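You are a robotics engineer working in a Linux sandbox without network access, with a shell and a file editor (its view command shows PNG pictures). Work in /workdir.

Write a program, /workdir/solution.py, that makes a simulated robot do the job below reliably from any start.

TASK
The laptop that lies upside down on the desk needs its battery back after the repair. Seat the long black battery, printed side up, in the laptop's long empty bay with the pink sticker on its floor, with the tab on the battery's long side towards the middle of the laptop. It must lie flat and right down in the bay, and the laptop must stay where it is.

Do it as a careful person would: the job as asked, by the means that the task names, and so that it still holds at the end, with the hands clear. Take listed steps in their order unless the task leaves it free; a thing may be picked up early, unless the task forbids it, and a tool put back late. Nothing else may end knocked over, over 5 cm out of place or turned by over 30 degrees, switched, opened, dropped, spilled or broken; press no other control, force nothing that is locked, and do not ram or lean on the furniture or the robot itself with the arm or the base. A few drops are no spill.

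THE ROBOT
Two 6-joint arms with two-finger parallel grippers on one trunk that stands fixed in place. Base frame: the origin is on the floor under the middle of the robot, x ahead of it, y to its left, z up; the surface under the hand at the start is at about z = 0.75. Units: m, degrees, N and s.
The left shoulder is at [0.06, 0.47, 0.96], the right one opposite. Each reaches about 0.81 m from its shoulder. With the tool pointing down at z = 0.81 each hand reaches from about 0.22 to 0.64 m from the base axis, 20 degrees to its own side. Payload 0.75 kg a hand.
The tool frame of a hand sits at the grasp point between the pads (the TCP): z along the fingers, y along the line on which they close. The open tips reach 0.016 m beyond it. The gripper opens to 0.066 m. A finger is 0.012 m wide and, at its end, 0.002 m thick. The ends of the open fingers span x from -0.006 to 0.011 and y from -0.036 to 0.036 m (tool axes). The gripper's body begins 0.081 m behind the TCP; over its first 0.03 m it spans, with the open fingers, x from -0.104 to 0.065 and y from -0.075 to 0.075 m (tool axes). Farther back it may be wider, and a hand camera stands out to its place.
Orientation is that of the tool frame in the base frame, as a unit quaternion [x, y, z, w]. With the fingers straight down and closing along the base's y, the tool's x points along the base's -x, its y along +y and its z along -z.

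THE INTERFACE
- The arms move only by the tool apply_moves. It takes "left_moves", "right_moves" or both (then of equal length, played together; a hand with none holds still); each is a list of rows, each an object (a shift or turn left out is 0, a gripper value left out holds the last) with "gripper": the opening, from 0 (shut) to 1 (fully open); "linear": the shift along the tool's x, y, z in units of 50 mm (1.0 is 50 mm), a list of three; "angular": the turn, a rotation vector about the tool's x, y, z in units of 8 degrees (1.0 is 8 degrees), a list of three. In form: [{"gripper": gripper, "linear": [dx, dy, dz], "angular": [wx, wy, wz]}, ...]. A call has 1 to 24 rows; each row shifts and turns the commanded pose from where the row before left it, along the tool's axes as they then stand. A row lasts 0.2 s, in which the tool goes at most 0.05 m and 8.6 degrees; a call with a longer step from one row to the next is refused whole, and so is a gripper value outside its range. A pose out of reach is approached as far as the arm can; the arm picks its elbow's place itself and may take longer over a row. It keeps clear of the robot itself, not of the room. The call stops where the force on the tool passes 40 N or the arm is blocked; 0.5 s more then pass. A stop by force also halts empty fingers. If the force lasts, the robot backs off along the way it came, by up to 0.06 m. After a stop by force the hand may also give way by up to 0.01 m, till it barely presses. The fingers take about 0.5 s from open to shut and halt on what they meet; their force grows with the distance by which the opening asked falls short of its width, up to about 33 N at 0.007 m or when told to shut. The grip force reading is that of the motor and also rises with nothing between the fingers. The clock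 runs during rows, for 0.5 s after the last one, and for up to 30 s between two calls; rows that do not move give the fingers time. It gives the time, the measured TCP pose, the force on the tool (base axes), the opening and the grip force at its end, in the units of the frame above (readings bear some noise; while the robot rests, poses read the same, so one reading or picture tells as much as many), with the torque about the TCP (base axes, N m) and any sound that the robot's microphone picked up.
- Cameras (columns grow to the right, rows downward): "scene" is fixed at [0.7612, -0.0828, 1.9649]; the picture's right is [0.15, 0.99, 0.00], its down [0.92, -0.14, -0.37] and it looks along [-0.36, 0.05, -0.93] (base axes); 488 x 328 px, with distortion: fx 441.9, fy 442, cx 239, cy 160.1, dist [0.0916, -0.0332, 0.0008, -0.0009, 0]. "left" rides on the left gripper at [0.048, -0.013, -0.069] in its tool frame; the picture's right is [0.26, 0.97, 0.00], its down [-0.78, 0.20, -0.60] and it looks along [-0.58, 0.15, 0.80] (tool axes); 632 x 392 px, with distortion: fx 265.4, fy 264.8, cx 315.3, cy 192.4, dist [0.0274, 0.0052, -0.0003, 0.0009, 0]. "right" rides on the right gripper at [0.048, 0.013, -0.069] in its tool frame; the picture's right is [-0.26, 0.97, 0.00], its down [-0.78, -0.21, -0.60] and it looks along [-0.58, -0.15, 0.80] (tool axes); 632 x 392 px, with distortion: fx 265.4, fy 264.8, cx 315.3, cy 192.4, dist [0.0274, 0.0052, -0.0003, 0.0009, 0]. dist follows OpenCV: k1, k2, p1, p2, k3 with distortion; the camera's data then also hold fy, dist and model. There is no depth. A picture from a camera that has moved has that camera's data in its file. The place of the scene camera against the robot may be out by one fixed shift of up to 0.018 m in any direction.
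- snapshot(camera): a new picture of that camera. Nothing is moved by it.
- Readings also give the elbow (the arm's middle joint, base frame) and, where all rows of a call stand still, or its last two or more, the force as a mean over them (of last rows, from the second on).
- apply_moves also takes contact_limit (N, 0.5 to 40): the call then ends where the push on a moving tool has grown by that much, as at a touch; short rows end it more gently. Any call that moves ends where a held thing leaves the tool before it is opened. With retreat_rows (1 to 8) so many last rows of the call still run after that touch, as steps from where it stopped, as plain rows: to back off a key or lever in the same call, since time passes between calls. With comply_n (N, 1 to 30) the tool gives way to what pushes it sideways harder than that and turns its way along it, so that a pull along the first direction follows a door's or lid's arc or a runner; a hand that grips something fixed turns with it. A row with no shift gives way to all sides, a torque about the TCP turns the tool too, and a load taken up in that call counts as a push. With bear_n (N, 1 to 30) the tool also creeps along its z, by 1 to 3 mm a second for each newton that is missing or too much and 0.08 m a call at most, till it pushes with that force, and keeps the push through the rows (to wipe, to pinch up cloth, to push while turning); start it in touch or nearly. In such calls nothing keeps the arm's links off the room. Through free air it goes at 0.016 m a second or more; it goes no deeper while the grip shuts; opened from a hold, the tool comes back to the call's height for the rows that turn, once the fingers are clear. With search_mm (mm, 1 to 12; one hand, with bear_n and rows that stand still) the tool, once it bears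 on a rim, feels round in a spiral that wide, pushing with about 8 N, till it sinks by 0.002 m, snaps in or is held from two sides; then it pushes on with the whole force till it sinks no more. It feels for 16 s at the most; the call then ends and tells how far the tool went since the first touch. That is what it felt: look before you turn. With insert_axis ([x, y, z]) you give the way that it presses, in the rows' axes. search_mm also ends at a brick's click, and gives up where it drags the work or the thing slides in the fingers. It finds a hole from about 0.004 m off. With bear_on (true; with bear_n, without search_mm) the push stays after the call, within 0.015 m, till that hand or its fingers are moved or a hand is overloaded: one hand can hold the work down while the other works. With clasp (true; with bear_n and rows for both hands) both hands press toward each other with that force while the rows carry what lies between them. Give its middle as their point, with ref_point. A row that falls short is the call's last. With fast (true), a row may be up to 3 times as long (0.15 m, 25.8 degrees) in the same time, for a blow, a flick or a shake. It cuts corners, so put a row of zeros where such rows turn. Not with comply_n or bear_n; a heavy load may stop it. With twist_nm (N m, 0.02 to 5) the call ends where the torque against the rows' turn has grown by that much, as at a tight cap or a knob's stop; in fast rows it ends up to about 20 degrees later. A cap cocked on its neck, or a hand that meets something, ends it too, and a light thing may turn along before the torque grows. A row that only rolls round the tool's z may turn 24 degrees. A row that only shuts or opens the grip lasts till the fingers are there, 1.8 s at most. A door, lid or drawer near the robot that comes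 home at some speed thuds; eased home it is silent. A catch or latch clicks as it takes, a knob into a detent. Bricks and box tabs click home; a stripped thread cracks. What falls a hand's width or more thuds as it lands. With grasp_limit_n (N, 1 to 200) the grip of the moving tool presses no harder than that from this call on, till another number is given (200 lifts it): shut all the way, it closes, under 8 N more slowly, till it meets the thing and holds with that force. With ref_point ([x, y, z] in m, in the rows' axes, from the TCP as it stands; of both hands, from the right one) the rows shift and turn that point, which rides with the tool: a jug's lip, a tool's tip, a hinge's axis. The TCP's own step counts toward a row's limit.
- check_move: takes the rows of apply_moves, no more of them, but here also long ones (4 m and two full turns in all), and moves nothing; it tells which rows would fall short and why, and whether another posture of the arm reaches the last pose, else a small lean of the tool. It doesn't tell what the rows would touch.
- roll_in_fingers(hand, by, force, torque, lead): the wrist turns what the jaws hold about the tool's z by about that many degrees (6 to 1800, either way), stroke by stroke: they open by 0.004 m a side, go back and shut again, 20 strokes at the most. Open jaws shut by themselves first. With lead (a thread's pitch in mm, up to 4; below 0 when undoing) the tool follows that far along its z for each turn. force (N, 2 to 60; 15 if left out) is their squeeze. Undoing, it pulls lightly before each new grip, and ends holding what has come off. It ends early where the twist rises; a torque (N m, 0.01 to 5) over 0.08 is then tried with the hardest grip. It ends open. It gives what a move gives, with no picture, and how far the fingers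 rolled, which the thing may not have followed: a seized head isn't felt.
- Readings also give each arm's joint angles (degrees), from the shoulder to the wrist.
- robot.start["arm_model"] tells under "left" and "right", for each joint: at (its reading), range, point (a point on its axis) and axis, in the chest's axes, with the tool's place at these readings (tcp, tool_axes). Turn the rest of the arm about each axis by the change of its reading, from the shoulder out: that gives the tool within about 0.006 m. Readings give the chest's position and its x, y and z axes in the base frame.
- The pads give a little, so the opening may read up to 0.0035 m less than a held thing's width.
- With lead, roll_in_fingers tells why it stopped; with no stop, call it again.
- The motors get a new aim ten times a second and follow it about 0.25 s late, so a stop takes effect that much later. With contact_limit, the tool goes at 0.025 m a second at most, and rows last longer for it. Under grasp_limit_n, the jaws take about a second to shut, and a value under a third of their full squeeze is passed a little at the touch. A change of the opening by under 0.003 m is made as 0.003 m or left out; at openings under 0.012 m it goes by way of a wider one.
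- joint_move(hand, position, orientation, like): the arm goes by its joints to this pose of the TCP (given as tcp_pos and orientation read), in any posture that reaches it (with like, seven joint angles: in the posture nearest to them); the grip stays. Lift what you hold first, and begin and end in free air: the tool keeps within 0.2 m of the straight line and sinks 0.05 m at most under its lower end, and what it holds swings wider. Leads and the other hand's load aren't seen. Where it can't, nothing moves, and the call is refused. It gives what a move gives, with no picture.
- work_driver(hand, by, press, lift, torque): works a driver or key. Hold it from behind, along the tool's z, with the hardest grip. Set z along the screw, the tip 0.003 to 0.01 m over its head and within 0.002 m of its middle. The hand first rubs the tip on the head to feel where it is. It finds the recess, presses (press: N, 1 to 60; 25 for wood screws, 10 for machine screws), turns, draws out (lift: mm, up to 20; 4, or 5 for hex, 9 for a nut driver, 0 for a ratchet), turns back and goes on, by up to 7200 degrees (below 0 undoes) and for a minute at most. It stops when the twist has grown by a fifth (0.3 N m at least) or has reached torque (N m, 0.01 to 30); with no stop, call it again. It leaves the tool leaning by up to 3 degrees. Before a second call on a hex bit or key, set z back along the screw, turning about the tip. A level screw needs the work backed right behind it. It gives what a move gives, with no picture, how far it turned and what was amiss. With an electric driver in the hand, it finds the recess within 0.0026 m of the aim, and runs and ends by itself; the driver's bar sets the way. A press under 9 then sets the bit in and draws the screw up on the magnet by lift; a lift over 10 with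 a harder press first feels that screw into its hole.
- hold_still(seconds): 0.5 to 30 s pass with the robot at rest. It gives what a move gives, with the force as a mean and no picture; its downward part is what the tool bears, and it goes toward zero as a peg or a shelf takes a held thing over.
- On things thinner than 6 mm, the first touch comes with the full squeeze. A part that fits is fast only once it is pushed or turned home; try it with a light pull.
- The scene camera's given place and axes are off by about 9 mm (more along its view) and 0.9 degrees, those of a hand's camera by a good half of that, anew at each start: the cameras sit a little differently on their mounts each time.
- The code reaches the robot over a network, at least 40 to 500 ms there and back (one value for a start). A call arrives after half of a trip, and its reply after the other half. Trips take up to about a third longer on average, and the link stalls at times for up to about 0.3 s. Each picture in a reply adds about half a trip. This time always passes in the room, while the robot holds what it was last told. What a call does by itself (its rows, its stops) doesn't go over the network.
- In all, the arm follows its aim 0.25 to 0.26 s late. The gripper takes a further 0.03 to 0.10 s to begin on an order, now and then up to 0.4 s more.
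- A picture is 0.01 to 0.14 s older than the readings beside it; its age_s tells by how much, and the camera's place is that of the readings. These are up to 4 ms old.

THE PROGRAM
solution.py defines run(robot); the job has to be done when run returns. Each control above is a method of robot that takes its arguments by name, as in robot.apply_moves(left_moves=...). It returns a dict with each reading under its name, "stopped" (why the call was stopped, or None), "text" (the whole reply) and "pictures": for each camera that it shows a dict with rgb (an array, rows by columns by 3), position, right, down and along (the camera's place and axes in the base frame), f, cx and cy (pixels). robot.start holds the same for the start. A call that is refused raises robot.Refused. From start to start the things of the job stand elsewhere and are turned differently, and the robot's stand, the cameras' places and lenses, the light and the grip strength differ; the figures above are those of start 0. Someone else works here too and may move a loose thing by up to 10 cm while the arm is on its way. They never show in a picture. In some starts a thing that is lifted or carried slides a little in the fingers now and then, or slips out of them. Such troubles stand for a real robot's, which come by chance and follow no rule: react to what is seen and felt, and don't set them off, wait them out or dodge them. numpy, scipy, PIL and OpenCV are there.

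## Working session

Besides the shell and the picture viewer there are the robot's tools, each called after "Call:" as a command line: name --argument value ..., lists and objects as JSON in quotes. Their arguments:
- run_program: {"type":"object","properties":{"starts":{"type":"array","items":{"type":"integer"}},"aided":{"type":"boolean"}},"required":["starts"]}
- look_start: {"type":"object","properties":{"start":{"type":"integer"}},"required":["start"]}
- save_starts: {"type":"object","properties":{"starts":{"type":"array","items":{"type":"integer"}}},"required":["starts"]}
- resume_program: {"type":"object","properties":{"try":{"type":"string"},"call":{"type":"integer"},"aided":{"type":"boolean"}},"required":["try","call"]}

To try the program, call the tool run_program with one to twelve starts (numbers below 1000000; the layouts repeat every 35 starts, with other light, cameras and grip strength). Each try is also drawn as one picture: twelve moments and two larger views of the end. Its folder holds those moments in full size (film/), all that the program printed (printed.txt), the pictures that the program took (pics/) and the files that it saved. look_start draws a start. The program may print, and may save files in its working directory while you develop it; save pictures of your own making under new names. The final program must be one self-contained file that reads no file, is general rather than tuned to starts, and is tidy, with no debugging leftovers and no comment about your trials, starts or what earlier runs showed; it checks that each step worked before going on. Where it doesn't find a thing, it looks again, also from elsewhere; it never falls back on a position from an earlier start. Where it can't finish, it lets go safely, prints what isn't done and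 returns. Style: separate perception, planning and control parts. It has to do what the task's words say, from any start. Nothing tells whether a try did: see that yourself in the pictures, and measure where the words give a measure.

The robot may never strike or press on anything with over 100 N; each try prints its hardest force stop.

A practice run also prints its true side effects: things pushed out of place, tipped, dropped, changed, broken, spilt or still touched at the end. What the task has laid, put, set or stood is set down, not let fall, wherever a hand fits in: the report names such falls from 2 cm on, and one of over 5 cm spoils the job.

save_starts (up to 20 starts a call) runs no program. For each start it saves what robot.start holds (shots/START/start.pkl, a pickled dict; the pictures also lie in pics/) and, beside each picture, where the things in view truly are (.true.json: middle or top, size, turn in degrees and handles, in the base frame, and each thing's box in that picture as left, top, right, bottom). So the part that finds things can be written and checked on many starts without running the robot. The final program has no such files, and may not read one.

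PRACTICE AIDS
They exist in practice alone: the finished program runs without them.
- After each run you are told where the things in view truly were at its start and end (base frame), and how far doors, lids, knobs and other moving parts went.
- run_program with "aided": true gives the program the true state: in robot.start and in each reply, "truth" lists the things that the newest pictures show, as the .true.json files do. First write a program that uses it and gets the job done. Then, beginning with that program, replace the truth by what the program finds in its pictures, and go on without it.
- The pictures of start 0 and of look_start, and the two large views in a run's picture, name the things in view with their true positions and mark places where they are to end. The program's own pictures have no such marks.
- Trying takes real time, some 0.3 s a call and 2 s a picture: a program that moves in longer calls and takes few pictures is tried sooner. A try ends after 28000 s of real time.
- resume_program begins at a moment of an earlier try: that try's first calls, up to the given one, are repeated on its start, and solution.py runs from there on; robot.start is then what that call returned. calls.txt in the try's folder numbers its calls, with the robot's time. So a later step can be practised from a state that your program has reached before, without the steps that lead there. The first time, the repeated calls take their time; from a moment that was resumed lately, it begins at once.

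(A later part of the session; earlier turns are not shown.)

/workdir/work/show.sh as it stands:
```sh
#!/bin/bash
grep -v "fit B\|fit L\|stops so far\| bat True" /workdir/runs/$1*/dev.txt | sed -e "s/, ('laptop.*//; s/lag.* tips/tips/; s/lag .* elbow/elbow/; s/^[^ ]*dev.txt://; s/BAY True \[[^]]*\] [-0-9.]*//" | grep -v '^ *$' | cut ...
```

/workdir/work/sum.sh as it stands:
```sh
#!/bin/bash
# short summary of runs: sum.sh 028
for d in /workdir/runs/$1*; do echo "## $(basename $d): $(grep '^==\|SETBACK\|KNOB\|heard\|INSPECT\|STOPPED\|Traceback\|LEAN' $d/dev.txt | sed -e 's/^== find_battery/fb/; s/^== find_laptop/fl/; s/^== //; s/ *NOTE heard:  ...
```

```bash
cd /workdir && work/show.sh 044_start167 | sed -n 1,110p | cut -c1-200; cat work/build.sh; ls runs/044_start167 runs/044_start167/pics | head -60
```

```text
== find_laptop
 #1 r to [ 330.  -432.4  990. ] miss [ 0.8  4.3  5.6  0.5 -1.   0. ] F [14.5, 2.1, 3.9] elbow 119
 #2 l to [460.5 153.7 897.2] miss [-5.1  0.8 -2.5  0.5  0.8  0.2] F [-16.7, 11.9, -1.0] elbow 70
   LEAN 0
== slide_lock
 #4 l to [463.4 213.4 832.2] miss [ 2.4 -4.4  4.7 -0.5 -0.3 -0.1] F [3.0, -2.5, 4.9] elbow 85
   KNOB -0.3
 #6 grip 16 0.0156 0.1
 #7 l to [460.  224.3 805.1] miss [-1.4  1.7 -3.7  0.1  0.1 -0.2] F [-15.3, 8.6, 1.5] elbow 84
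 #8 l to [460.  224.3 805.1] miss [-0.4  0.7  0.7 -0.2 -0.  -0.1] F [2.4, -2.1, -6.3] elbow 84
 #9 l to [460.  224.3 794.1] miss [ 2.3  1.   4.7 -0.2 -0.2 -0.1] F [-14.2, 10.1, 9.0] elbow 84
   NOTE heard: click
 #10 grip 30 0.0299 0.0
 #11 l to [462.5 225.1 821.1] miss [ 0.5  0.1  1.  -0.2  0.2 -0.1] F [-0.8, 0.2, -7.8] elbow 83
 #12 grip 66 0.066 0.0
 #13 l to [464.1 213.8 832.2] miss [ 4.3 -0.6  4.6 -0.6 -0.3  0.4] F [17.3, -10.2, -2.8] elbow 85
   KNOB 5.8
== find_battery
 #15 l to [467.8 213.1 860. ] miss [-1.9  1.2 -2.4  0.   0.1 -0.1] F [-2.8, 1.1, -8.1] elbow 84
 #16 l to [330.2 432.4 990. ] miss [ 2.6  1.5  5.1 -0.3 -1.6 -0.3] F [13.4, -2.3, 1.7] elbow 119
 #17 r to [ 509.2 -238.9  884.2] miss [-2.  -5.6 -5.4 -0.1  0.8 -0.5] F [-18.1, -10.1, -1.6] elbow 74
 #19 r to [ 507.1 -199.2  849.2] miss [-1.3 -3.8 -1.2 -0.2  0.6  0.4] F [-17.9, -11.6, 0.6] elbow 68
== relay
== choose_places
 #21 r to [326.1   2.7 884.2] miss [ 2.1 -0.1 -0.3 -0.3 -0.8  0.2] F [-14.4, -26.2, -4.4] elbow 53
   BARE True [320.6   7.  768. ]
== pick_up
 #23 r to [ 512.6 -200.2  845.2] miss [-1.5  1.6  1.   0.3  0.3 -0.3] F [-13.5, -8.7, 2.7] elbow 66
 #25 r to [ 522.9 -189.6  815.2] miss [-0.2 -2.   0.1  0.1  0.6 -0.2] F [-19.7, -12.3, 2.9] elbow 62
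 #27 r to [ 523.3 -190.2  790.2] miss [ 2.1  0.5  0.7 -0.2  0.2  0.1] F [-17.3, -12.0, 4.4] elbow 61
 #29 r to [ 523.2 -190.2  790.2] miss [ 2.6  2.9 -2.4  0.1 -0.6 -0.1] F [21.1, 13.1, -3.6] elbow 62
 #30 r to [ 523.2 -190.2  790.2] miss [-1.6  1.1 -4.7 -0.2  0.1  0.3] F [23.3, 15.8, -5.7] elbow 63
 #31 r to [ 523.2 -190.2  790.2] miss [-2.6  0.6 -4.3 -0.3  0.4  0.4] F [4.4, 3.1, -6.9] elbow 63
 #33 r to [ 523.2 -189.6  790.2] miss [-1.2  0.6 -1.3 -0.1  0.   0.1] F [-5.5, -2.6, -7.0] elbow 63
 #35 r to [ 523.3 -189.7  770.2] miss [ 2.1 -0.   2.2  0.3 -0.1 -0.3] F [-5.0, -2.1, 4.4] elbow 63
 #36 r to [ 523.3 -189.7  770.2] miss [ 2.1 -0.4 -0.1  0.2 -0.  -0.3] F [4.9, 3.5, 3.9] elbow 63
 #37 r to [ 523.3 -189.7  770.2] miss [ 0.1  0.1  0.2 -0.   0.3 -0. ] F [-7.3, -4.3, -5.5] elbow 62
 #39 grip 0 0.0559 25.3
 #40 r to [ 524.2 -189.4  815.7] miss [-3.3 -2.1 -7.7 -0.4  0.1 -0. ] F [-1.5, -0.5, -12.0] elbow 63
 #41 r to [ 524.2 -189.4  815.7] miss [-2.1 -0.4 -2.7 -0.3  0.3  0.2] F [-11.9, -7.2, -7.3] elbow 62
 #42 held [ 1.6 -0.  -3.1  0.  -0.2 -0.1] depth 13.1 0.0559
== lay_down
 #44 r to [326.1   1.2 816.1] miss [ 2.6 -2.   1.5 -0.3 -0.5  0.4] F [-13.2, -25.5, -1.3] elbow 60
 #45 held [ 1.6 -0.  -3.1  0.1 -0.2 -0.1] depth 13.1 0.0559
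 #46 r to [326.1   1.2 779.1] miss [ 3.3  1.3  5.   0.4 -0.8 -0.1] F [2.7, 4.6, 3.0] elbow 61
 #47 r to [326.1   1.2 768.1] miss [ 2.2  1.8  7.2  0.6 -0.3 -0.2] F [-1.8, -3.8, 5.5] elbow 61
 #48 grip 66 0.0658 0.0
 #49 r to [328.    2.8 860. ] miss [-0.9 -1.  -2.4 -0.3  0.  -0.2] F [-1.2, -4.0, -8.1] elbow 57
== find_battery
 #50 r to [ 330.  -432.4  990. ] miss [ 1.2  3.2  8.4  1.6 -2.2 -0.2] F [13.0, 2.8, 0.7] elbow 120
 #51 l to [326.1  47.7 884.2] miss [-2.8  5.1 -0.9  0.9 -0.4  0.8] F [-10.5, 15.2, -1.0] elbow 77
 #53 l to [326.2  18.7 849.2] miss [ 0.6  3.6 -0.4  0.7 -0.2  0.1] F [-9.5, 17.7, 0.4] elbow 69
== pick_up
 #55 l to [325.5   3.9 819.2] miss [-0.5  1.7 -0.4  0.7 -0.2 -0.4] F [-9.7, 17.8, 1.5] elbow 65
 #57 l to [325.2   4.4 794.2] miss [ 1.4 -4.8  4.5 -0.5 -0.5 -0.3] F [-0.1, 0.0, 4.0] elbow 65
 #58 l to [325.2   4.4 794.2] miss [ 1.  -5.   4.  -0.5 -0.4 -0. ] F [1.1, -2.2, -4.0] elbow 65
 #59 l to [325.2   4.4 794.2] miss [-0.7 -1.8 -1.1 -0.1 -0.2 -0. ] F [10.3, -19.3, -3.5] elbow 66
 #61 l to [325.1   4.5 774.2] miss [-1.2  1.2 -2.  -0.1  0.4  0.3] F [2.8, -5.3, 4.1] elbow 67
 #62 l to [325.1   4.5 774.2] miss [-1.4  2.1 -4.5  0.2  0.5  0.3] F [-6.5, 12.5, 2.9] elbow 67
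 #63 l to [325.1   4.5 774.2] miss [-1.2  2.9 -3.9  0.4  0.3  0.1] F [2.2, -6.1, -7.9] elbow 67
 #65 l to [325.    4.5 774.2] miss [ 0.1  2.4 -2.1  0.2  0.2 -0. ] F [2.4, -3.9, -6.9] elbow 67
 #66 l to [325.    4.5 774.2] miss [ 1.   0.7  0.2  0.  -0.1 -0. ] F [-3.4, 8.7, -0.8] elbow 67
 #68 grip 0 0.0559 24.8
 #69 l to [326.1   4.  819.4] miss [ 0.2 -1.5  1.3 -0.1 -0.2  0. ] F [-1.5, 2.4, -8.1] elbow 65
!! SETBACK the battery isn't seen in the fingers
== recover
   STOPPED stopped in row 1 (left hand): the held thing left the tool; the commanded pose is now the measured one
   NOTE stopped in row 1 (left hand): the held thing left the tool; the commanded pose is now the measured one
!! SETBACK the battery slipped out of the fingers
 #72 grip 66 0.0658 0.0
 #73 l to [327.   1. 860.] miss [-0.7  0.9  0.2  0.2  0.1  0. ] F [-1.9, 3.5, -8.3] elbow 62
== find_battery
 #74 l to [330.1  45.1 935.6] miss [ 1.  -2.5  7.4 -1.3 -0.8  0. ] F [11.9, -18.6, 1.3] elbow 68
 #76 l to [314.4  22.9 849.2] miss [ 2.6 -0.2 11.8 -0.3 -0.3  0.2] F [2.7, -2.8, 4.8] elbow 72
== pick_up
 #78 l to [311.9   5.4 819.2] miss [-1.9  4.  -5.   0.7  0.4 -0.2] F [-9.8, 18.3, 2.7] elbow 69
 #80 l to [311.7   5.8 794.2] miss [ 0.4 -2.6 -0.6 -0.3 -0.1 -0.2] F [-1.6, 2.6, 4.5] elbow 69
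 #82 l to [311.9   5.8 774.2] miss [-0.4 -1.5  0.3 -0.1 -0.  -0.1] F [-3.1, 5.6, 3.5] elbow 69
 #84 grip 0 0.0559 25.2
 #85 l to [311.6   4.5 818.7] miss [-2.   3.  -8.8  0.8  0.4 -0.2] F [-1.3, 1.7, -12.1] elbow 69
 #86 l to [311.6   4.5 818.7] miss [-1.1  1.2 -3.8  0.4  0.  -0. ] F [-0.9, 2.7, -12.4] elbow 68
 #87 held [ 1.5  0.  -1.8 -0.  -0.4  0. ] depth 11.8 0.0559
== hook_in
 #88 l to [305.8   3.9 817.4] miss [ 3.5 -0.7  2.6 -0.7 -0.2  0.4] F [3.4, -7.3, -9.5] elbow 69
 #89 l to [422.8 119.2 817.4] miss [-1.1 -3.5  1.4 -0.5  0.   0.2] F [5.1, -5.4, 1.4] elbow 77
 #90 l to [427.5 121.4 817.4] miss [-3.1  0.9 -1.4 -0.   0.4 -0.7] F [-7.3, 6.7, -1.0] elbow 77
 #91 held [ 1.5  0.1 -1.8 -0.  -0.4 -0. ] depth 11.8 0.0559
    ENTRY [-11.5   0.8   6.7  -0.3  -9.4  -0.7] [ 8.2  0.4 11.4 12.6]
 #92 l to [434.4 121.7 812. ] miss [-1.4  1.3 -2.   0.4 -0.1  0.2] F [-18.7, 14.7, -1.9] elbow 66
 #93 held [ 1.5  0.1 -1.8 -0.  -0.4 -0. ] depth 11.8 0.0559
    ENTRY [-2.9  1.6  4.   0.1  0.2  0.2] [2.6 1.7 4.  4.7]
 #94 l to [434.4 121.3 808.5] miss [ 0.   0.6 -0.6  0.2  0.3  0.1] F [-19.0, 16.1, -0.7] elbow 65
 #95 held [ 1.5  0.1 -1.8 -0.1 -0.4 -0. ] depth 11.8 0.0559
    ENTRY [-1.1  0.4  1.6  0.2  0.   0.3] [1.3 0.6 1.3 2.2]
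 #96 l to [434.6 121.7 802.3] miss [ 0.2 -0.1  0.7  0.2  0.1  0.2] F [-7.6, 6.1, 0.0] elbow 65
 #97 held [ 1.5  0.1 -1.8 -0.  -0.4 -0. ] depth 11.8 0.0559
    ENTRY [ 0.5 -0.5 -3.  -0.1  0.2  0.2] [ 0.4  0.5 -3.2 -2.9]
 #98 grip 66 0.0653 0.1
== push_home
 #99 l to [435.2 120.9 820.9] miss [-0.2  0.6  0.1 -0.3  0.2  0. ] F [-3.0, 3.0, -7.5] tips [ 2.9 -2.3 24.1] elbow 65
 #100 l to [429.1 123.8 825.2] miss [ 3.7 -2.5  5.1 -0.6 -0.2  0. ] F [16.2, -14.8, -3.3] tips [ 3.8 -2.6 33.1] elbow 76
   INSPECT [-0.6 -0.8  8.7 -0.1  9.4  0.3] [ -5.3  -5.5 -12.7 -12.8]
== push_along
 #102 l to [432.4 123.7 827.2] miss [ 0.1 -2.   2.  -0.3 -0.6  0.2] F [0.9, -0.5, 2.9] tips [ 3.6 -2.  32. ] elbow 76
 #103 l to [432.4 123.7 803.2] miss [ 0.5 -0.2  0.9  0.2 -0.1  0.2] F [4.3, -4.0, 5.0] tips [ 3.9 -0.1  6.9] elbow 76
 #104 l to [443.5 123.7 803.2] miss [-4.4  2.3 -4.9  0.6  0.6 -0.2] F [-17.5, 14.3, 2.6] tips [9.9 2.5 1.2] elbow 75
 #105 l to [434.5 123.7 805.2] miss [ 1.2  1.2  1.9 -0.1 -0.  -0.2] F [16.7, -14.8, -4.8] tips [6.7 1.2 9.9] elbow 76
 #106 l to [435.7 124.9 821.2] miss [-2.3  1.5 -2.1  0.2  0.4 -0. ] F [-2.3, 3.0, -7.9] tips [ 4.3  2.8 21.9] elbow 76
 #107 l to [429.  123.7 825.2] miss [ 4.8  0.8  3.6 -0.6 -0.3 -0.2] F [16.9, -13.5, -3.5] tips [ 4.9  0.7 31.6] elbow 76
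   INSPECT [ 0.2 -1.   8.5 -0.   9.   0. ] [ -5.6  -5.8 -12.7 -12.8]
#!/bin/bash
cd /workdir; cat src/*.py > solution.py; [ "$1" = dev ] && cat work/dev.py >> solution.py; python3 -c "import ast;ast.parse(open('solution.py').read())"; wc -l solution.py
runs/044_start167:
calls.txt
dev.txt
film
film.png
pics
printed.txt
rec.pkl
solution.py
state.pkl

runs/044_start167/pics:
000_left.json
000_left.png
000_right.json
000_right.png
000_scene.json
000_scene.png
004_left.json
004_left.png
006_left.json
006_left.png
017_left.json
017_left.png
023_right.json
023_right.png
026_right.json
026_right.png
029_right.json
029_right.png
032_right.json
032_right.png
034_right.json
034_right.png
036_right.json
036_right.png
041_right.json
041_right.png
043_right.json
043_right.png
048_right.json
048_right.png
053_right.json
053_right.png
057_right.json
057_right.png
066_left.json
066_left.png
069_left.json
069_left.png
071_left.json
071_left.png
076_left.json
076_left.png
080_left.json
080_left.png
084_left.json
084_left.png
087_left.json
087_left.png
```

```bash
cd /workdir && cat work/exp13.py work/exp15.py; cat work/dev.py | head -150
```

```text
# drop harness: the seating hand lets go on its way (as a slip would), then the job has to recover
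import random as _rnd
def _harness(r, drops):
    job=Job(r); job.find_laptop(); job.slide_lock(LOCK_OPEN)
    todo=list(drops)
    ferry0=Job.ferry
    def ferry(s,hand,goal):
        if hand is s.seater and todo and over_laptop(goal[:3,3],s.bay,-0.015):
            d=todo.pop(0)
            if isinstance(d,float):
                W=route(s.battery,goal,s.bay)
                if len(W)<3:
                    W=route(s.places[0],goal,s.bay)
                    s.carry(hand,W[1],pace=20*MM)
                else: s.carry(hand,W[0],pace=20*MM)
                T=pose(d*(W[1]-W[0])[:3,3])@W[0]
            elif d[0]=='lay':
                T=at_height(s.bay@flat_pose(d[1]*MM,d[2]*MM,0,d[3]),BATTERY.height)
                s.carry(hand,at_height(T,CARRY_HEIGHT)); s.carry(hand,at_height(T,CARRY_HEIGHT)); s.carry(hand,raised(T,8*MM)); s.carry(hand,raised(T,-3*MM),touching=True)
                _p('== LAY',d,_t(s.in_bay())); hand.set_grip(0.06); hand.move(raised(hand.tool,0.04)); s.battery=T; raise Setback('laid on purpose')
            else:
                ferry0(s,hand,goal); T=at_height(s.bay@flat_pose(d[0]*MM,d[1]*MM,0,d[2]),CARRY_HEIGHT)
                s.carry(hand,T); s.sight_bay(hand,s.check_grip(hand)); s.battery=hand.tool@hand.held
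                T=at_height(s.bay@flat_pose(d[0]*MM,d[1]*MM,0,d[2]),CARRY_HEIGHT)
            s.carry(hand,T); s.sight_bay(hand,s.check_grip(hand)); s.battery=hand.tool@hand.held if hand.held is not None else s.battery
            _p('== DROP',d,_t(s.in_bay())); hand.open(); raise Setback('dropped on purpose')
        ferry0(s,hand,goal)
    Job.ferry=ferry
    fb0=Job.find_battery
    def fb(s):
        h=fb0(s); _p('== LIES',_t(s.in_bay())); return h
    Job.find_battery=fb
    _p('RESULT',job.persist(job.seat_battery,len(drops)+6))
    _p('RESULT',job.persist(lambda: job.slide_lock(LOCK_SHUT),3)); job.park(job.seater)
def experiment(r):
    _rnd.seed(int(r.start['left_tcp_pos'][0]*1e4)); U=_rnd.uniform
    _harness(r,[('lay',-84,round(U(-60,20)),round(U(-2,2))),(round(U(-12,12)),round(U(-25,-8)),round(U(-4,4))),(round(U(-12,12)),round(U(5,15)),round(U(-4,4))),(round(U(-10,10)),round(U(-5,5)),round(U(8,20))*_rnd.choice((-1,1))),(round(U(6,14)),0,0)])


# ---- development wrapper (not part of the final program)
import pickle as _pk, sys as _sys, traceback as _tb, copy as _cp, os as _os, json as _js
np.set_printoptions(precision=1, suppress=True, linewidth=200)
_LOG = open('dev.txt', 'w'); _REC = []; _ST = {}; _J = []
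def _p(*a): print(*a, file=_LOG, flush=True)
def _tw(d): return np.r_[d[:3] * 1e3, np.degrees(d[3:])]
def _t(T): return _tw(difference(T, np.eye(4)))
class _Robot:
    def __init__(s, r): s._r = r; s.start = r.start; s.Refused = r.Refused; s.n = 0
    def __getattr__(s, k):
        f = getattr(s._r, k)
        def g(**kw):
            out = f(**kw); s.n += 1
            if out.get('stopped'): _p('   STOPPED', out['stopped'])
            if k != 'snapshot':
                for l in out['text'].split('\n'):
                    if not l.startswith(('left', 'right', 'chest', 'time')): _p('   NOTE', l[:300])
            if 'truth' in out and k == 'snapshot':
                _p('   truth', [(t['name'][-7:], t['centre'], t['yaw'], t['tilt']) for t in out['truth'] if t['name'] in ('laptop', 'laptop battery')])
            return out
        return g
def _wrap(cls, name, after=None, before=None):
    f = getattr(cls, name)
    def g(s, *a, **k):
        st = before(s, *a, **k) if before else None
        out = f(s, *a, **k)
        if after: after(s, out, st, *a, **k)
        return out
    setattr(cls, name, g)
_HK = ('aim', 'lag', 'misreading', 'held', 'mount', 'read', 'reading'); _JK = ('bay', 'battery', 'taken_from', 'places', 'lean')
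def _save(n):
    if not _J: return
    j = _J[0]
    hs = [{k: getattr(h, k) for k in _HK} for h in j.hands]
    for h in hs: h['lag'] = vars(h['lag']); h['reading'] = {k: v for k, v in h['reading'].items() if k != 'pictures'}
    _ST[n] = _cp.deepcopy((hs, {k: getattr(j, k) for k in _JK}))
def _moved(s, o, st, t, *a, **k):
    j = _J[0]
    extra = ('tips', transform(inverse(j.bay) @ s.tool, FINGERTIPS) * 1e3) if j.bay is not None and s is j.seater and s.held is None and np.linalg.norm(s.tool[:3, 3] - j.bay[:3, 3]) < 0.08 else ()
    _p(f' #{s.robot.n} {s.side[0]} to', t[:3, 3] * 1e3, 'miss', _tw(difference(s.tool, t)), 'F', s.reading[s.side + '_ft_force'], 'lag', np.degrees(list(s.lag.shoulder.values())), np.degrees(s.lag.joints[[0, 2, 3, 4, 5]]), 't', s.reading['time'], *extra, 'elbow', round(s.reading[s.side + '_joint angles'][3])); _save(s.robot.n)
_wrap(Job, '__init__', lambda s, *a: _J.append(s))
_wrap(Hand, 'move', _moved)
_wrap(Hand, 'set_grip', lambda s, o, st, g: (_p(f' #{s.robot.n} grip', round(g * 1e3), s.opening, s.reading[s.side + '_gripper_force']), _save(s.robot.n)))
_wrap(Hand, 'look', lambda s, o, st, *a, **k: _REC.append((s.robot.n, s.side, o.rgb, o.lens, o.distortion, o.pose.copy(), s.mount.copy(), s.opening)))
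_wrap(Job, 'sight_battery', lambda s, o, st, h, *a, **k: _p(f' #{s.robot.n} bat', o, *((s.battery[:3, 3] * 1e3, round(yaw_of(s.battery), 1), round(tilt_of(s.battery), 1)) if o else ()), 'misread', _tw(h.misreading)[2:5], 'mount', (h.mount - h.nominal_mount)[:3, 3] * 1e3))
_wrap(Job, 'check_grip', lambda s, o, st, h: _p(f' #{s.robot.n} held', _t(h.held @ s.seating_grip), 'depth', round(grip_depth(inverse(h.held)) * 1e3, 1), h.opening))
_wrap(Job, 'sight_bay', lambda s, o, st, h, v: _p('   BAY', o, s.bay[:3, 3] * 1e3, round(yaw_of(s.bay), 1), *(() if s.seater.held is None else ('ENTRY', _t(inverse(entry_pose(0)) @ inverse(s.bay) @ s.seater.tool @ s.seater.held), np.array(entry_error(inverse(s.bay) @ s.seater.tool @ s.seater.held)) * 1e3))))
_wrap(Job, 'inspect', lambda s, o, st: _p('   INSPECT', _t(s.in_bay()), transform(s.in_bay(), UNDERSIDE)[:, 2] * 1e3))
_wrap(Job, 'find_laptop', lambda s, o, st: _p('   LEAN', s.lean))
_wrap(Job, 'sight_knob', lambda s, o, st: _p('   KNOB', round(o * 1e3, 1)))
_wrap(Hand, 'push_on', lambda s, o, st, *a, **k: (_p(f' #{s.robot.n} push_on', s.reading[s.side + '_ft_force'], transform(inverse(_J[0].bay) @ s.tool, FINGERTIPS) * 1e3), _save(s.robot.n)))
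for _n in ('slide_lock', 'find_laptop', 'find_battery', 'pick_up', 'relay', 'hook_in', 'push_home', 'recover', 'push_along', 'prise_up', 'press', 'pull', 'lay_down', 'choose_places'):
    _wrap(Job, _n, before=lambda s, *a, _n=_n, **k: _p('==', _n))
_fit0 = fit_model; _mp0 = match_patches; _sp0 = solve_pose; _last = [0, 0]
def match_patches(*a):
    o = _mp0(*a); _last[1] = o[3]; return o
def solve_pose(*a):
    o = _sp0(*a); _last[0] = int((o[1] < 0.5).sum()); return o
def fit_model(view, model, guess, *a, **k):
    _last[0] = 0; f = _fit0(view, model, guess, *a, **k)
    _p('     fit', 'B' if model is BATTERY else 'L', _last[0], round(_last[0] / max(_last[1], 1), 2), None if f is None else _t(inverse(guess) @ f)); return f
_bare0 = is_bare
def is_bare(view, spot):
    o = _bare0(view, spot); _p('   BARE', o, spot[:3, 3] * 1e3); _ST['spot'] = (len(_REC) - 1, spot, view.clear); return o
_S0 = Setback.__init__
Setback.__init__ = lambda s, *a: (_S0(s, *a), _p('!! SETBACK', *a))[0]
_run0 = run
def _resumed(robot, name, call):
    start, states = _pk.load(open(f'/workdir/runs/{name}/state.pkl', 'rb'))
    robot.start = start; robot.n = call; job = Job(robot)
    hs, js = states[call]
    for h, d in zip(job.hands, hs):
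        lag = d.pop('lag'); vars(h).update(d); vars(h.lag).update(lag)
    vars(job).update(js); job.taken_from = job.taken_from if isinstance(job.taken_from, dict) else {'left': job.taken_from}; job.seater = job.hands[0]; job.first_views = None
    return job
def run(robot):
    r = _Robot(robot)
    try:
        if 'experiment' in globals(): experiment(r)
        else: _run0(r)
    except Exception: _p(_tb.format_exc()); raise
    finally: _pk.dump(_REC, open('rec.pkl', 'wb')); _pk.dump((r.start, _ST), open('state.pkl', 'wb'))
```

```bash
cd /workdir && work/build.sh dev && cat work/exp13.py work/exp15.py >> solution.py
```

```text
1759 solution.py
```

Call:
run_program --starts '[171,173,172]'

```text
start 171: the program ran to its end; ended at 386 s after 236 calls; force stops 0; side effects: none; picture: runs/045_start171/film.png
truly, at the start (base frame, m): laptop battery middle [0.531, -0.198, 0.759], turned -82.0 degrees; battery bay top [0.48, 0.078, 0.766], turned -90.0 degrees; cross head screwdriver middle [0.574, -0.4, 0.758], turned -90.0 degrees; battery lock slider middle [0.511, 0.175, 0.777], slid to 0.0 (shut 0.0, open 0.006); usb charger middle [0.754, -0.288, 0.764], turned 124.0 degrees; brown notebook cover middle [0.686, -0.485, 0.765], turned to -0.0 degrees (shut 0.0, open 180.0); blue memory module middle [0.565, 0.11, 0.775], turned -90.0 degrees; brown notebook middle [0.686, -0.485, 0.761], turned -78.0 degrees; laptop middle [0.57, 0.118, 0.771], turned -90.0 degrees; white usb plug middle [0.792, -0.263, 0.764], turned 124.0 degrees; laptop lid middle [0.57, 0.117, 0.754], turned to -0.0 degrees (shut 0.0, open 130.0); white antenna wire middle [0.624, 0.112, 0.782]; black antenna wire middle [0.628, 0.115, 0.782]
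truly, at the end (base frame, m): laptop battery middle [0.485, 0.077, 0.775], turned -90.0 degrees; battery bay top [0.48, 0.077, 0.766], turned -90.0 degrees; cross head screwdriver middle [0.574, -0.4, 0.758], turned -90.0 degrees; battery lock slider middle [0.511, 0.175, 0.777], slid to 0.0 (shut 0.0, open 0.006); brown notebook cover middle [0.686, -0.485, 0.765], turned to -0.0 degrees (shut 0.0, open 180.0); memory clip on the battery side middle [0.53, 0.12, 0.777], slid to 0.0 (shut 0.0, open 0.004); brown notebook middle [0.686, -0.485, 0.761], turned -78.0 degrees; laptop middle [0.57, 0.117, 0.771], turned -90.0 degrees
truly, parts that move: battery lock slider slides from 0 (shut) to 6 (open) mm: 0 at the start, 0 to 6 on the way, 0 at the end; brown notebook cover turns from 0 (shut) to 180 (open) degrees: -0 at the start, -0 to -0 on the way, -0 at the end; laptop lid turns from 0 (shut) to 130 (open) degrees: -0 at the start, -0 to -0 on the way, -0 at the end; memory clip on the battery side slides from 0 (shut) to 4 (open) mm: 0 at the start, 0 to 0 on the way, 0 at the end; memory clip on the disk side slides from 0 (shut) to 4 (open) mm: 0 at the start, 0 to 0 on the way, 0 at the end; green notebook cover turns from 0 (shut) to 180 (open) degrees: -0 at the start, -0 to -0 on the way, -0 at the end
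Setback: the battery slipped out of the fingers.
Setback: laid on purpose.
Setback: the battery slipped out of the fingers.
Setback: dropped on purpose.
Setback: dropped on purpose.
Setback: dropped on purpose.
Setback: dropped on purpose.

start 173: the program ran to its end; ended at 523 s after 294 calls; force stops 0; side effects: none; picture: runs/045_start173/film.png
truly, at the start (base frame, m): laptop battery middle [0.524, -0.165, 0.759], turned 47.0 degrees; battery bay top [0.48, 0.077, 0.766], turned -90.0 degrees; battery lock slider middle [0.511, 0.175, 0.777], slid to 0.0 (shut 0.0, open 0.006); memory clip on the battery side middle [0.53, 0.12, 0.777], slid to 0.0 (shut 0.0, open 0.004); blue memory module middle [0.565, 0.109, 0.775], turned -90.0 degrees; laptop middle [0.57, 0.117, 0.771], turned -90.0 degrees; case screw middle [0.456, -0.04, 0.777], turned -90.0 degrees; laptop lid middle [0.57, 0.117, 0.754], turned to -0.0 degrees (shut 0.0, open 130.0); white antenna wire middle [0.624, 0.112, 0.782]; black antenna wire middle [0.628, 0.115, 0.782]; cross head screwdriver middle [0.573, -0.4, 0.758], turned -90.0 degrees
truly, at the end (base frame, m): laptop battery middle [0.491, 0.075, 0.775], turned -89.0 degrees; battery bay top [0.485, 0.075, 0.766], turned -89.0 degrees; cross head screwdriver middle [0.573, -0.4, 0.758], turned -90.0 degrees; battery lock slider middle [0.515, 0.173, 0.777], slid to 0.0 (shut 0.0, open 0.006); memory clip on the battery side middle [0.535, 0.118, 0.777], slid to 0.0 (shut 0.0, open 0.004); brown notebook cover middle [0.686, -0.486, 0.765], turned to -0.0 degrees (shut 0.0, open 180.0); brown notebook middle [0.686, -0.485, 0.761], turned -78.0 degrees; laptop middle [0.574, 0.116, 0.771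], turned -89.0 degrees
truly, parts that move: battery lock slider slides from 0 (shut) to 6 (open) mm: 0 at the start, 0 to 6 on the way, 0 at the end; memory clip on the battery side slides from 0 (shut) to 4 (open) mm: 0 at the start, 0 to 0 on the way, 0 at the end; laptop lid turns from 0 (shut) to 130 (open) degrees: -0 at the start, -0 to -0 on the way, -0 at the end; brown notebook cover turns from 0 (shut) to 180 (open) degrees: -0 at the start, -0 to -0 on the way, -0 at the end; memory clip on the disk side slides from 0 (shut) to 4 (open) mm: 0 at the start, 0 to 0 on the way, 0 at the end; green notebook cover turns from 0 (shut) to 180 (open) degrees: -0 at the start, -0 to -0 on the way, -0 at the end
Setback: laid on purpose.
Setback: the battery has been moved.
Setback: dropped on purpose.
Setback: the fingers didn't close on the battery.
Setback: dropped on purpose.
Setback: dropped on purpose.
Setback: dropped on purpose.

start 172: the program ran to its end; ended at 466 s after 242 calls; force stops 0; side effects: none; picture: runs/045_start172/film.png
truly, at the start (base frame, m): laptop battery middle [0.42, -0.183, 0.759], turned -163.0 degrees; battery bay top [0.48, 0.127, 0.766], turned -90.0 degrees; case screw middle [0.456, 0.01, 0.777], turned -90.0 degrees; memory clip on the battery side middle [0.53, 0.17, 0.777], slid to 0.0 (shut 0.0, open 0.004); battery lock slider middle [0.511, 0.225, 0.777], slid to 0.0 (shut 0.0, open 0.006); cross head screwdriver middle [0.573, -0.35, 0.758], turned -90.0 degrees; blue memory module middle [0.565, 0.159, 0.775], turned -90.0 degrees; laptop middle [0.57, 0.167, 0.771], turned -90.0 degrees; laptop lid middle [0.57, 0.167, 0.754], turned to -0.0 degrees (shut 0.0, open 130.0); white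 antenna wire middle [0.624, 0.162, 0.782]; black antenna wire middle [0.628, 0.165, 0.782]; brown notebook cover middle [0.686, -0.436, 0.765], turned to -0.0 degrees (shut 0.0, open 180.0); brown notebook middle [0.686, -0.435, 0.761], turned -78.0 degrees; usb charger middle [0.754, -0.238, 0.764], turned 124.0 degrees
truly, at the end (base frame, m): laptop battery middle [0.485, 0.127, 0.775], turned -90.0 degrees; battery bay top [0.479, 0.128, 0.766], turned -90.0 degrees; battery lock slider middle [0.51, 0.225, 0.777], slid to 0.0 (shut 0.0, open 0.006); cross head screwdriver middle [0.573, -0.35, 0.758], turned -90.0 degrees; memory clip on the battery side middle [0.529, 0.17, 0.777], slid to 0.0 (shut 0.0, open 0.004); laptop middle [0.569, 0.167, 0.771], turned -90.0 degrees; blue memory module middle [0.564, 0.159, 0.775], turned -90.0 degrees; brown notebook cover middle [0.686, -0.436, 0.765], turned to -0.0 degrees (shut 0.0, open 180.0); laptop lid middle [0.569, 0.167, 0.754], turned to -0.0 degrees (shut 0.0, open 130.0); brown notebook middle [0.686, -0.435, 0.761], turned -78.0 degrees
truly, parts that move: memory clip on the battery side slides from 0 (shut) to 4 (open) mm: 0 at the start, 0 to 0 on the way, 0 at the end; battery lock slider slides from 0 (shut) to 6 (open) mm: 0 at the start, 0 to 6 on the way, 0 at the end; laptop lid turns from 0 (shut) to 130 (open) degrees: -0 at the start, -0 to -0 on the way, -0 at the end; brown notebook cover turns from 0 (shut) to 180 (open) degrees: -0 at the start, -0 to -0 on the way, -0 at the end; memory clip on the disk side slides from 0 (shut) to 4 (open) mm: 0 at the start, 0 to 0 on the way, 0 at the end; green notebook cover turns from 0 (shut) to 180 (open) degrees: -0 at the start, -0 to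 -0 on the way, -0 at the end
Setback: laid on purpose.
Setback: dropped on purpose.
Setback: dropped on purpose.
Setback: dropped on purpose.
Setback: dropped on purpose.
```

```bash
cd /workdir && work/sum.sh 045 2000; grep -n -E "BAY True|^==|SETBACK" runs/045_start173/dev.txt | cut -c1-90 | awk '{print}' | sed -n 1,200p | grep -v ENTRY | awk 'BEGIN{p=""} {print}' | head -120
```

```text
## 045_start171: fl  LEAN 18 slide_lock K-0.3 ♪click K5.8 fb LIES [ 33.9 -277.2 -13. 0. -0. 7.2] relay choose_places pick_up lay_down SLIP !! the battery slipped out of the fingers recover fb LIES [ -93.9 -105.5 -13. 0. 0. 2.3] pick_up hook_in LAY ('lay', -84, -17, -1) [-83.1 -16.6 -13.1 -0. -0.1 -0.9] !! laid on purpose recover fb LIES [-88.4 -18.1 -13. 0. -0. -2.1] pick_up SLIP !! the battery slipped out of the fingers recover fb LIES [-91. -16.8 -13. 0. -0. 0.8] pick_up hook_in DROP (-10, -19, -2) [ -9. -21.3 34.9 0. -0.4 -2. ] !! dropped on purpose recover fb LIES [ 0.9 -20.5 13.3 -5.4 0.3 0.1] pick_up hook_in DROP (1, 9, 3) [ 0. 10. 32.3 -0.1 0.2 3.1] !! dropped on purpose recover fb LIES [ 0.4 9.8 18.6 -0.1 0.1 3.2] pick_up hook_in DROP (10, 3, -19) [ 9.5 4. 32.1 -0.2 -0.1 -19.5] !! dropped on purpose recover fb LIES [ 9.8 3.7 19.4 0.3 0.1 -19.3] pick_up hook_in DROP (7, 0, 0) [ 7. 0.5 31. 0.3 0.1 -0.1] !! dropped on purpose recover fb LIES [ -0.3 0.8 9.2 -0.1 -26.8 0. ] push_home I[ -0.3 0.6 9. 0.1 -26.7 -0.1] prise_up hook_in I[-0.5 0.4 8.3 0. 9. 0.1] push_along I[ 0.6 -0.1 3.6 0.2 0.2 -0. ] press ♪snap I[-0. -0.1 3.8 -0. 0.3 -0. ] slide_lock K5.8 ♪click K-0.3  | Setback: dropped on purpose.
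## 045_start172: fl  LEAN 10 slide_lock K0.0 ♪click K5.8 fb LIES [ -57. -309.2 -13. 0. 0. -72.7] relay choose_places pick_up lay_down fb LIES [-103.2 -131.3 -13. 0. 0. 0.3] pick_up hook_in LAY ('lay', -84, -52, 0) [-85.2 -50.7 -12.8 0.2 -0. 0.2] !! laid on purpose recover fb LIES [-83.2 -49. -13. 0. -0. 0.6] pick_up hook_in DROP (-9, -18, 1) [ -9.3 -17.1 30.5 -0.1 0. 1.3] !! dropped on purpose recover fb LIES [ -9.6 -17. 20.3 -0.9 0.2 1.3] pick_up hook_in DROP (4, 13, -2) [ 4.2 14.5 31.6 -0.1 -0.1 -2.5] !! dropped on purpose recover fb LIES [-1.3 13.1 12.6 4.3 -1.8 0.8] pick_up hook_in DROP (2, -1, 15) [ 4.2 -2.5 37.6 -0.5 -0.6 15. ] !! dropped on purpose recover fb LIES [ 3.5 -2.8 20.2 -0.3 -1.3 14.8] pick_up hook_in DROP (8, 0, 0) [ 6.2 1.1 31.1 0.4 0.1 -0.3] !! dropped on purpose recover fb LIES [ -3. 1.3 8.9 -0.1 -24.1 0. ] push_home I[ -3. 1.3 8.5 -0.2 -24.1 0. ] prise_up hook_in I[ 0.2 0.6 8.1 -0. 8.7 0.1] push_along I[ 0.8 -0.2 3.5 0. 0.2 -0.1] press ♪snap I[ 0. -0.1 3.7 -0.3 0.3 -0.1] slide_lock K5.8 ♪click K-0.3  | Setback: dropped on purpose.
## 045_start173: fl  LEAN 18 slide_lock K-0.3 ♪click K5.8 fb LIES [ 45.2 -247. -13. -0. -0. 136.7] relay choose_places pick_up lay_down fb LIES [-110.1 -103.2 -13. -0. -0. -1.1] pick_up hook_in LAY ('lay', -84, -30, 2) [-82. -32.3 -2.6 -0.6 -0.1 2.8] !! laid on purpose recover fb LIES [-75.3 -26.5 -12. -0.2 0.4 3.4] relay pull fb LIES [-85.4 -15.7 -11.7 -0.1 0.5 3.5] pick_up !! the battery has been moved recover fb LIES [-64.1 -46.5 -31.7 -0.7 -5.2 3.5] relay pull fb LIES [-74.4 -36.8 -31.4 -0.8 -5. 3.9] relay pull fb LIES [-97.8 -20.5 -13. -0. -0. 4.4] pick_up hook_in DROP (2, -19, -3) [ 0.6 -18.2 29.1 0.2 -0.1 -2.8] !! dropped on purpose recover fb LIES [ -6.6 -16.3 17.9 -5.7 -25.6 -1.9] push_home I[ -6.5 -16.5 17.2 -5.3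 -25.7 -2. ] prise_up !! the fingers didn't close on the battery recover fb LIES [ 1. -16.5 13.2 -5.3 0.3 0. ] pick_up hook_in DROP (1, 8, -2) [ 0.6 7.4 31.8 0.5 -0.2 -2.3] !! dropped on purpose recover fb LIES [-0.9 6.8 16.8 1.6 -3.2 -1.9] pick_up hook_in DROP (5, -2, 11) [ 6.9 -1.4 31.2 -0.3 -0.3 11.1] !! dropped on purpose recover fb LIES [ 5.5 -1.6 20.1 -0.3 -1.8 10.3] pick_up hook_in DROP (11, 0, 0) [12.1 1. 30.4 0.1 0.2 -0. ] !! dropped on purpose recover fb LIES [ -2.8 0.5 8.7 -0.4 -24.4 0. ] push_home I[ -2.8 0.2 8.6 0. -24.3 0. ] prise_up hook_in I[-0.4 -1.4 3.4 -0.2 0.3 0.1] press ♪snap I[ 0.1 -0.3 3.4 0. -0.1 0.1] slide_lock K5.8 ♪click K-0.3  | Setback: dropped on purpose.
1:== find_laptop
6:== slide_lock
9:   BAY True [476.   75.6 781. ] -2.8
22:   BAY True [476.   75.7 781. ] -2.8
24:== find_battery
45:   BAY True [488.9  76.5 781. ] -1.5
50:== LIES [  45.2 -247.   -13.    -0.    -0.   136.7]
51:== relay
52:== choose_places
55:== pick_up
76:== lay_down
84:== find_battery
107:== LIES [-110.1 -103.2  -13.    -0.    -0.    -1.1]
108:== pick_up
123:== hook_in
128:== LAY ('lay', -84, -30, 2) [-82.  -32.3  -2.6  -0.6  -0.1   2.8]
131:!! SETBACK laid on purpose
132:== recover
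135:== find_battery
154:   BAY True [480.8  67.6 781. ] -2.2
159:   BAY True [481.9  67.9 781. ] -2.2
161:== LIES [-75.3 -26.5 -12.   -0.2   0.4   3.4]
162:== relay
163:== pull
172:== find_battery
194:   BAY True [481.5  67.4 781. ] -2.2
196:== LIES [-85.4 -15.7 -11.7  -0.1   0.5   3.5]
197:== pick_up
201:   BAY True [482.  69. 781.] -2.0
206:   BAY True [481.9  68.9 781. ] -2.0
211:   BAY True [469.1  99.1 781. ] -2.0
213:!! SETBACK the battery has been moved
214:== recover
216:== find_battery
244:== LIES [-64.1 -46.5 -31.7  -0.7  -5.2   3.5]
245:== relay
246:== pull
256:== find_battery
285:== LIES [-74.4 -36.8 -31.4  -0.8  -5.    3.9]
286:== relay
287:== pull
296:== find_battery
318:== LIES [-97.8 -20.5 -13.   -0.   -0.    4.4]
319:== pick_up
344:== hook_in
358:== DROP (2, -19, -3) [  0.6 -18.2  29.1   0.2  -0.1  -2.8]
360:!! SETBACK dropped on purpose
361:== recover
363:== find_battery
382:   BAY True [480.3  71.2 781. ] -2.2
387:   BAY True [481.6  70.9 781. ] -2.2
389:== LIES [ -6.6 -16.3  17.9  -5.7 -25.6  -1.9]
390:== push_home
394:   BAY True [481.9  73.  781. ] -2.0
397:== prise_up
405:   BAY True [481.8  72.2 781. ] -2.0
408:!! SETBACK the fingers didn't close on the battery
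409:== recover
412:== find_battery
431:   BAY True [483.1  69.9 781. ] -1.8
436:   BAY True [484.1  69.6 781. ] -1.9
438:== LIES [  1.  -16.5  13.2  -5.3   0.3   0. ]
439:== pick_up
443:   BAY True [485.5  72.5 781. ] -1.4
449:   BAY True [484.8  72.5 781. ] -1.4
456:   BAY True [485.4  72.3 781. ] -1.3
462:== hook_in
474:== DROP (1, 8, -2) [ 0.6  7.4 31.8  0.5 -0.2 -2.3]
476:!! SETBACK dropped on purpose
477:== recover
479:== find_battery
498:   BAY True [482.  70. 781.] -1.7
503:   BAY True [483.6  69.8 781. ] -1.8
505:== LIES [-0.9  6.8 16.8  1.6 -3.2 -1.9]
506:== pick_up
510:   BAY True [485.1  72.8 781. ] -1.8
515:   BAY True [484.6  71.9 781. ] -1.7
520:   BAY True [484.4  71.7 781. ] -1.7
526:   BAY True [484.4  72.  781. ] -1.7
532:== hook_in
544:== DROP (5, -2, 11) [ 6.9 -1.4 31.2 -0.3 -0.3 11.1]
546:!! SETBACK dropped on purpose
547:== recover
549:== find_battery
568:   BAY True [482.1  69.9 781. ] -1.7
573:   BAY True [483.9  71.  781. ] -1.8
575:== LIES [ 5.5 -1.6 20.1 -0.3 -1.8 10.3]
576:== pick_up
580:   BAY True [484.5  71.7 781. ] -1.6
586:   BAY True [484.6  71.8 781. ] -1.7
593:   BAY True [484.6  72.  781. ] -1.7
600:   BAY True [484.7  72.2 781. ] -1.7
606:   BAY True [484.8  72.1 781. ] -1.7
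612:== hook_in
624:== DROP (11, 0, 0) [12.1  1.  30.4  0.1  0.2 -0. ]
626:!! SETBACK dropped on purpose
627:== recover
629:== find_battery
648:   BAY True [482.8  71.  781. ] -1.7
653:   BAY True [484.  70. 781.] -1.7
655:== LIES [ -2.8   0.5   8.7  -0.4 -24.4   0. ]
656:== push_home
660:   BAY True [485.  72. 781.] -1.5
663:== prise_up
670:   BAY True [484.8  72.1 781. ] -1.7
675:   BAY True [484.7  72.1 781. ] -1.7
680:   BAY True [484.8  72.2 781. ] -1.8
686:== hook_in
712:   BAY True [484.5  72.3 781. ] -1.6
715:== press
733:   BAY True [484.9  72.3 781. ] -1.6
737:== slide_lock
740:   BAY True [481.2  72.7 781. ] -1.9
751:   BAY True [481.2  72.7 781. ] -1.9
```

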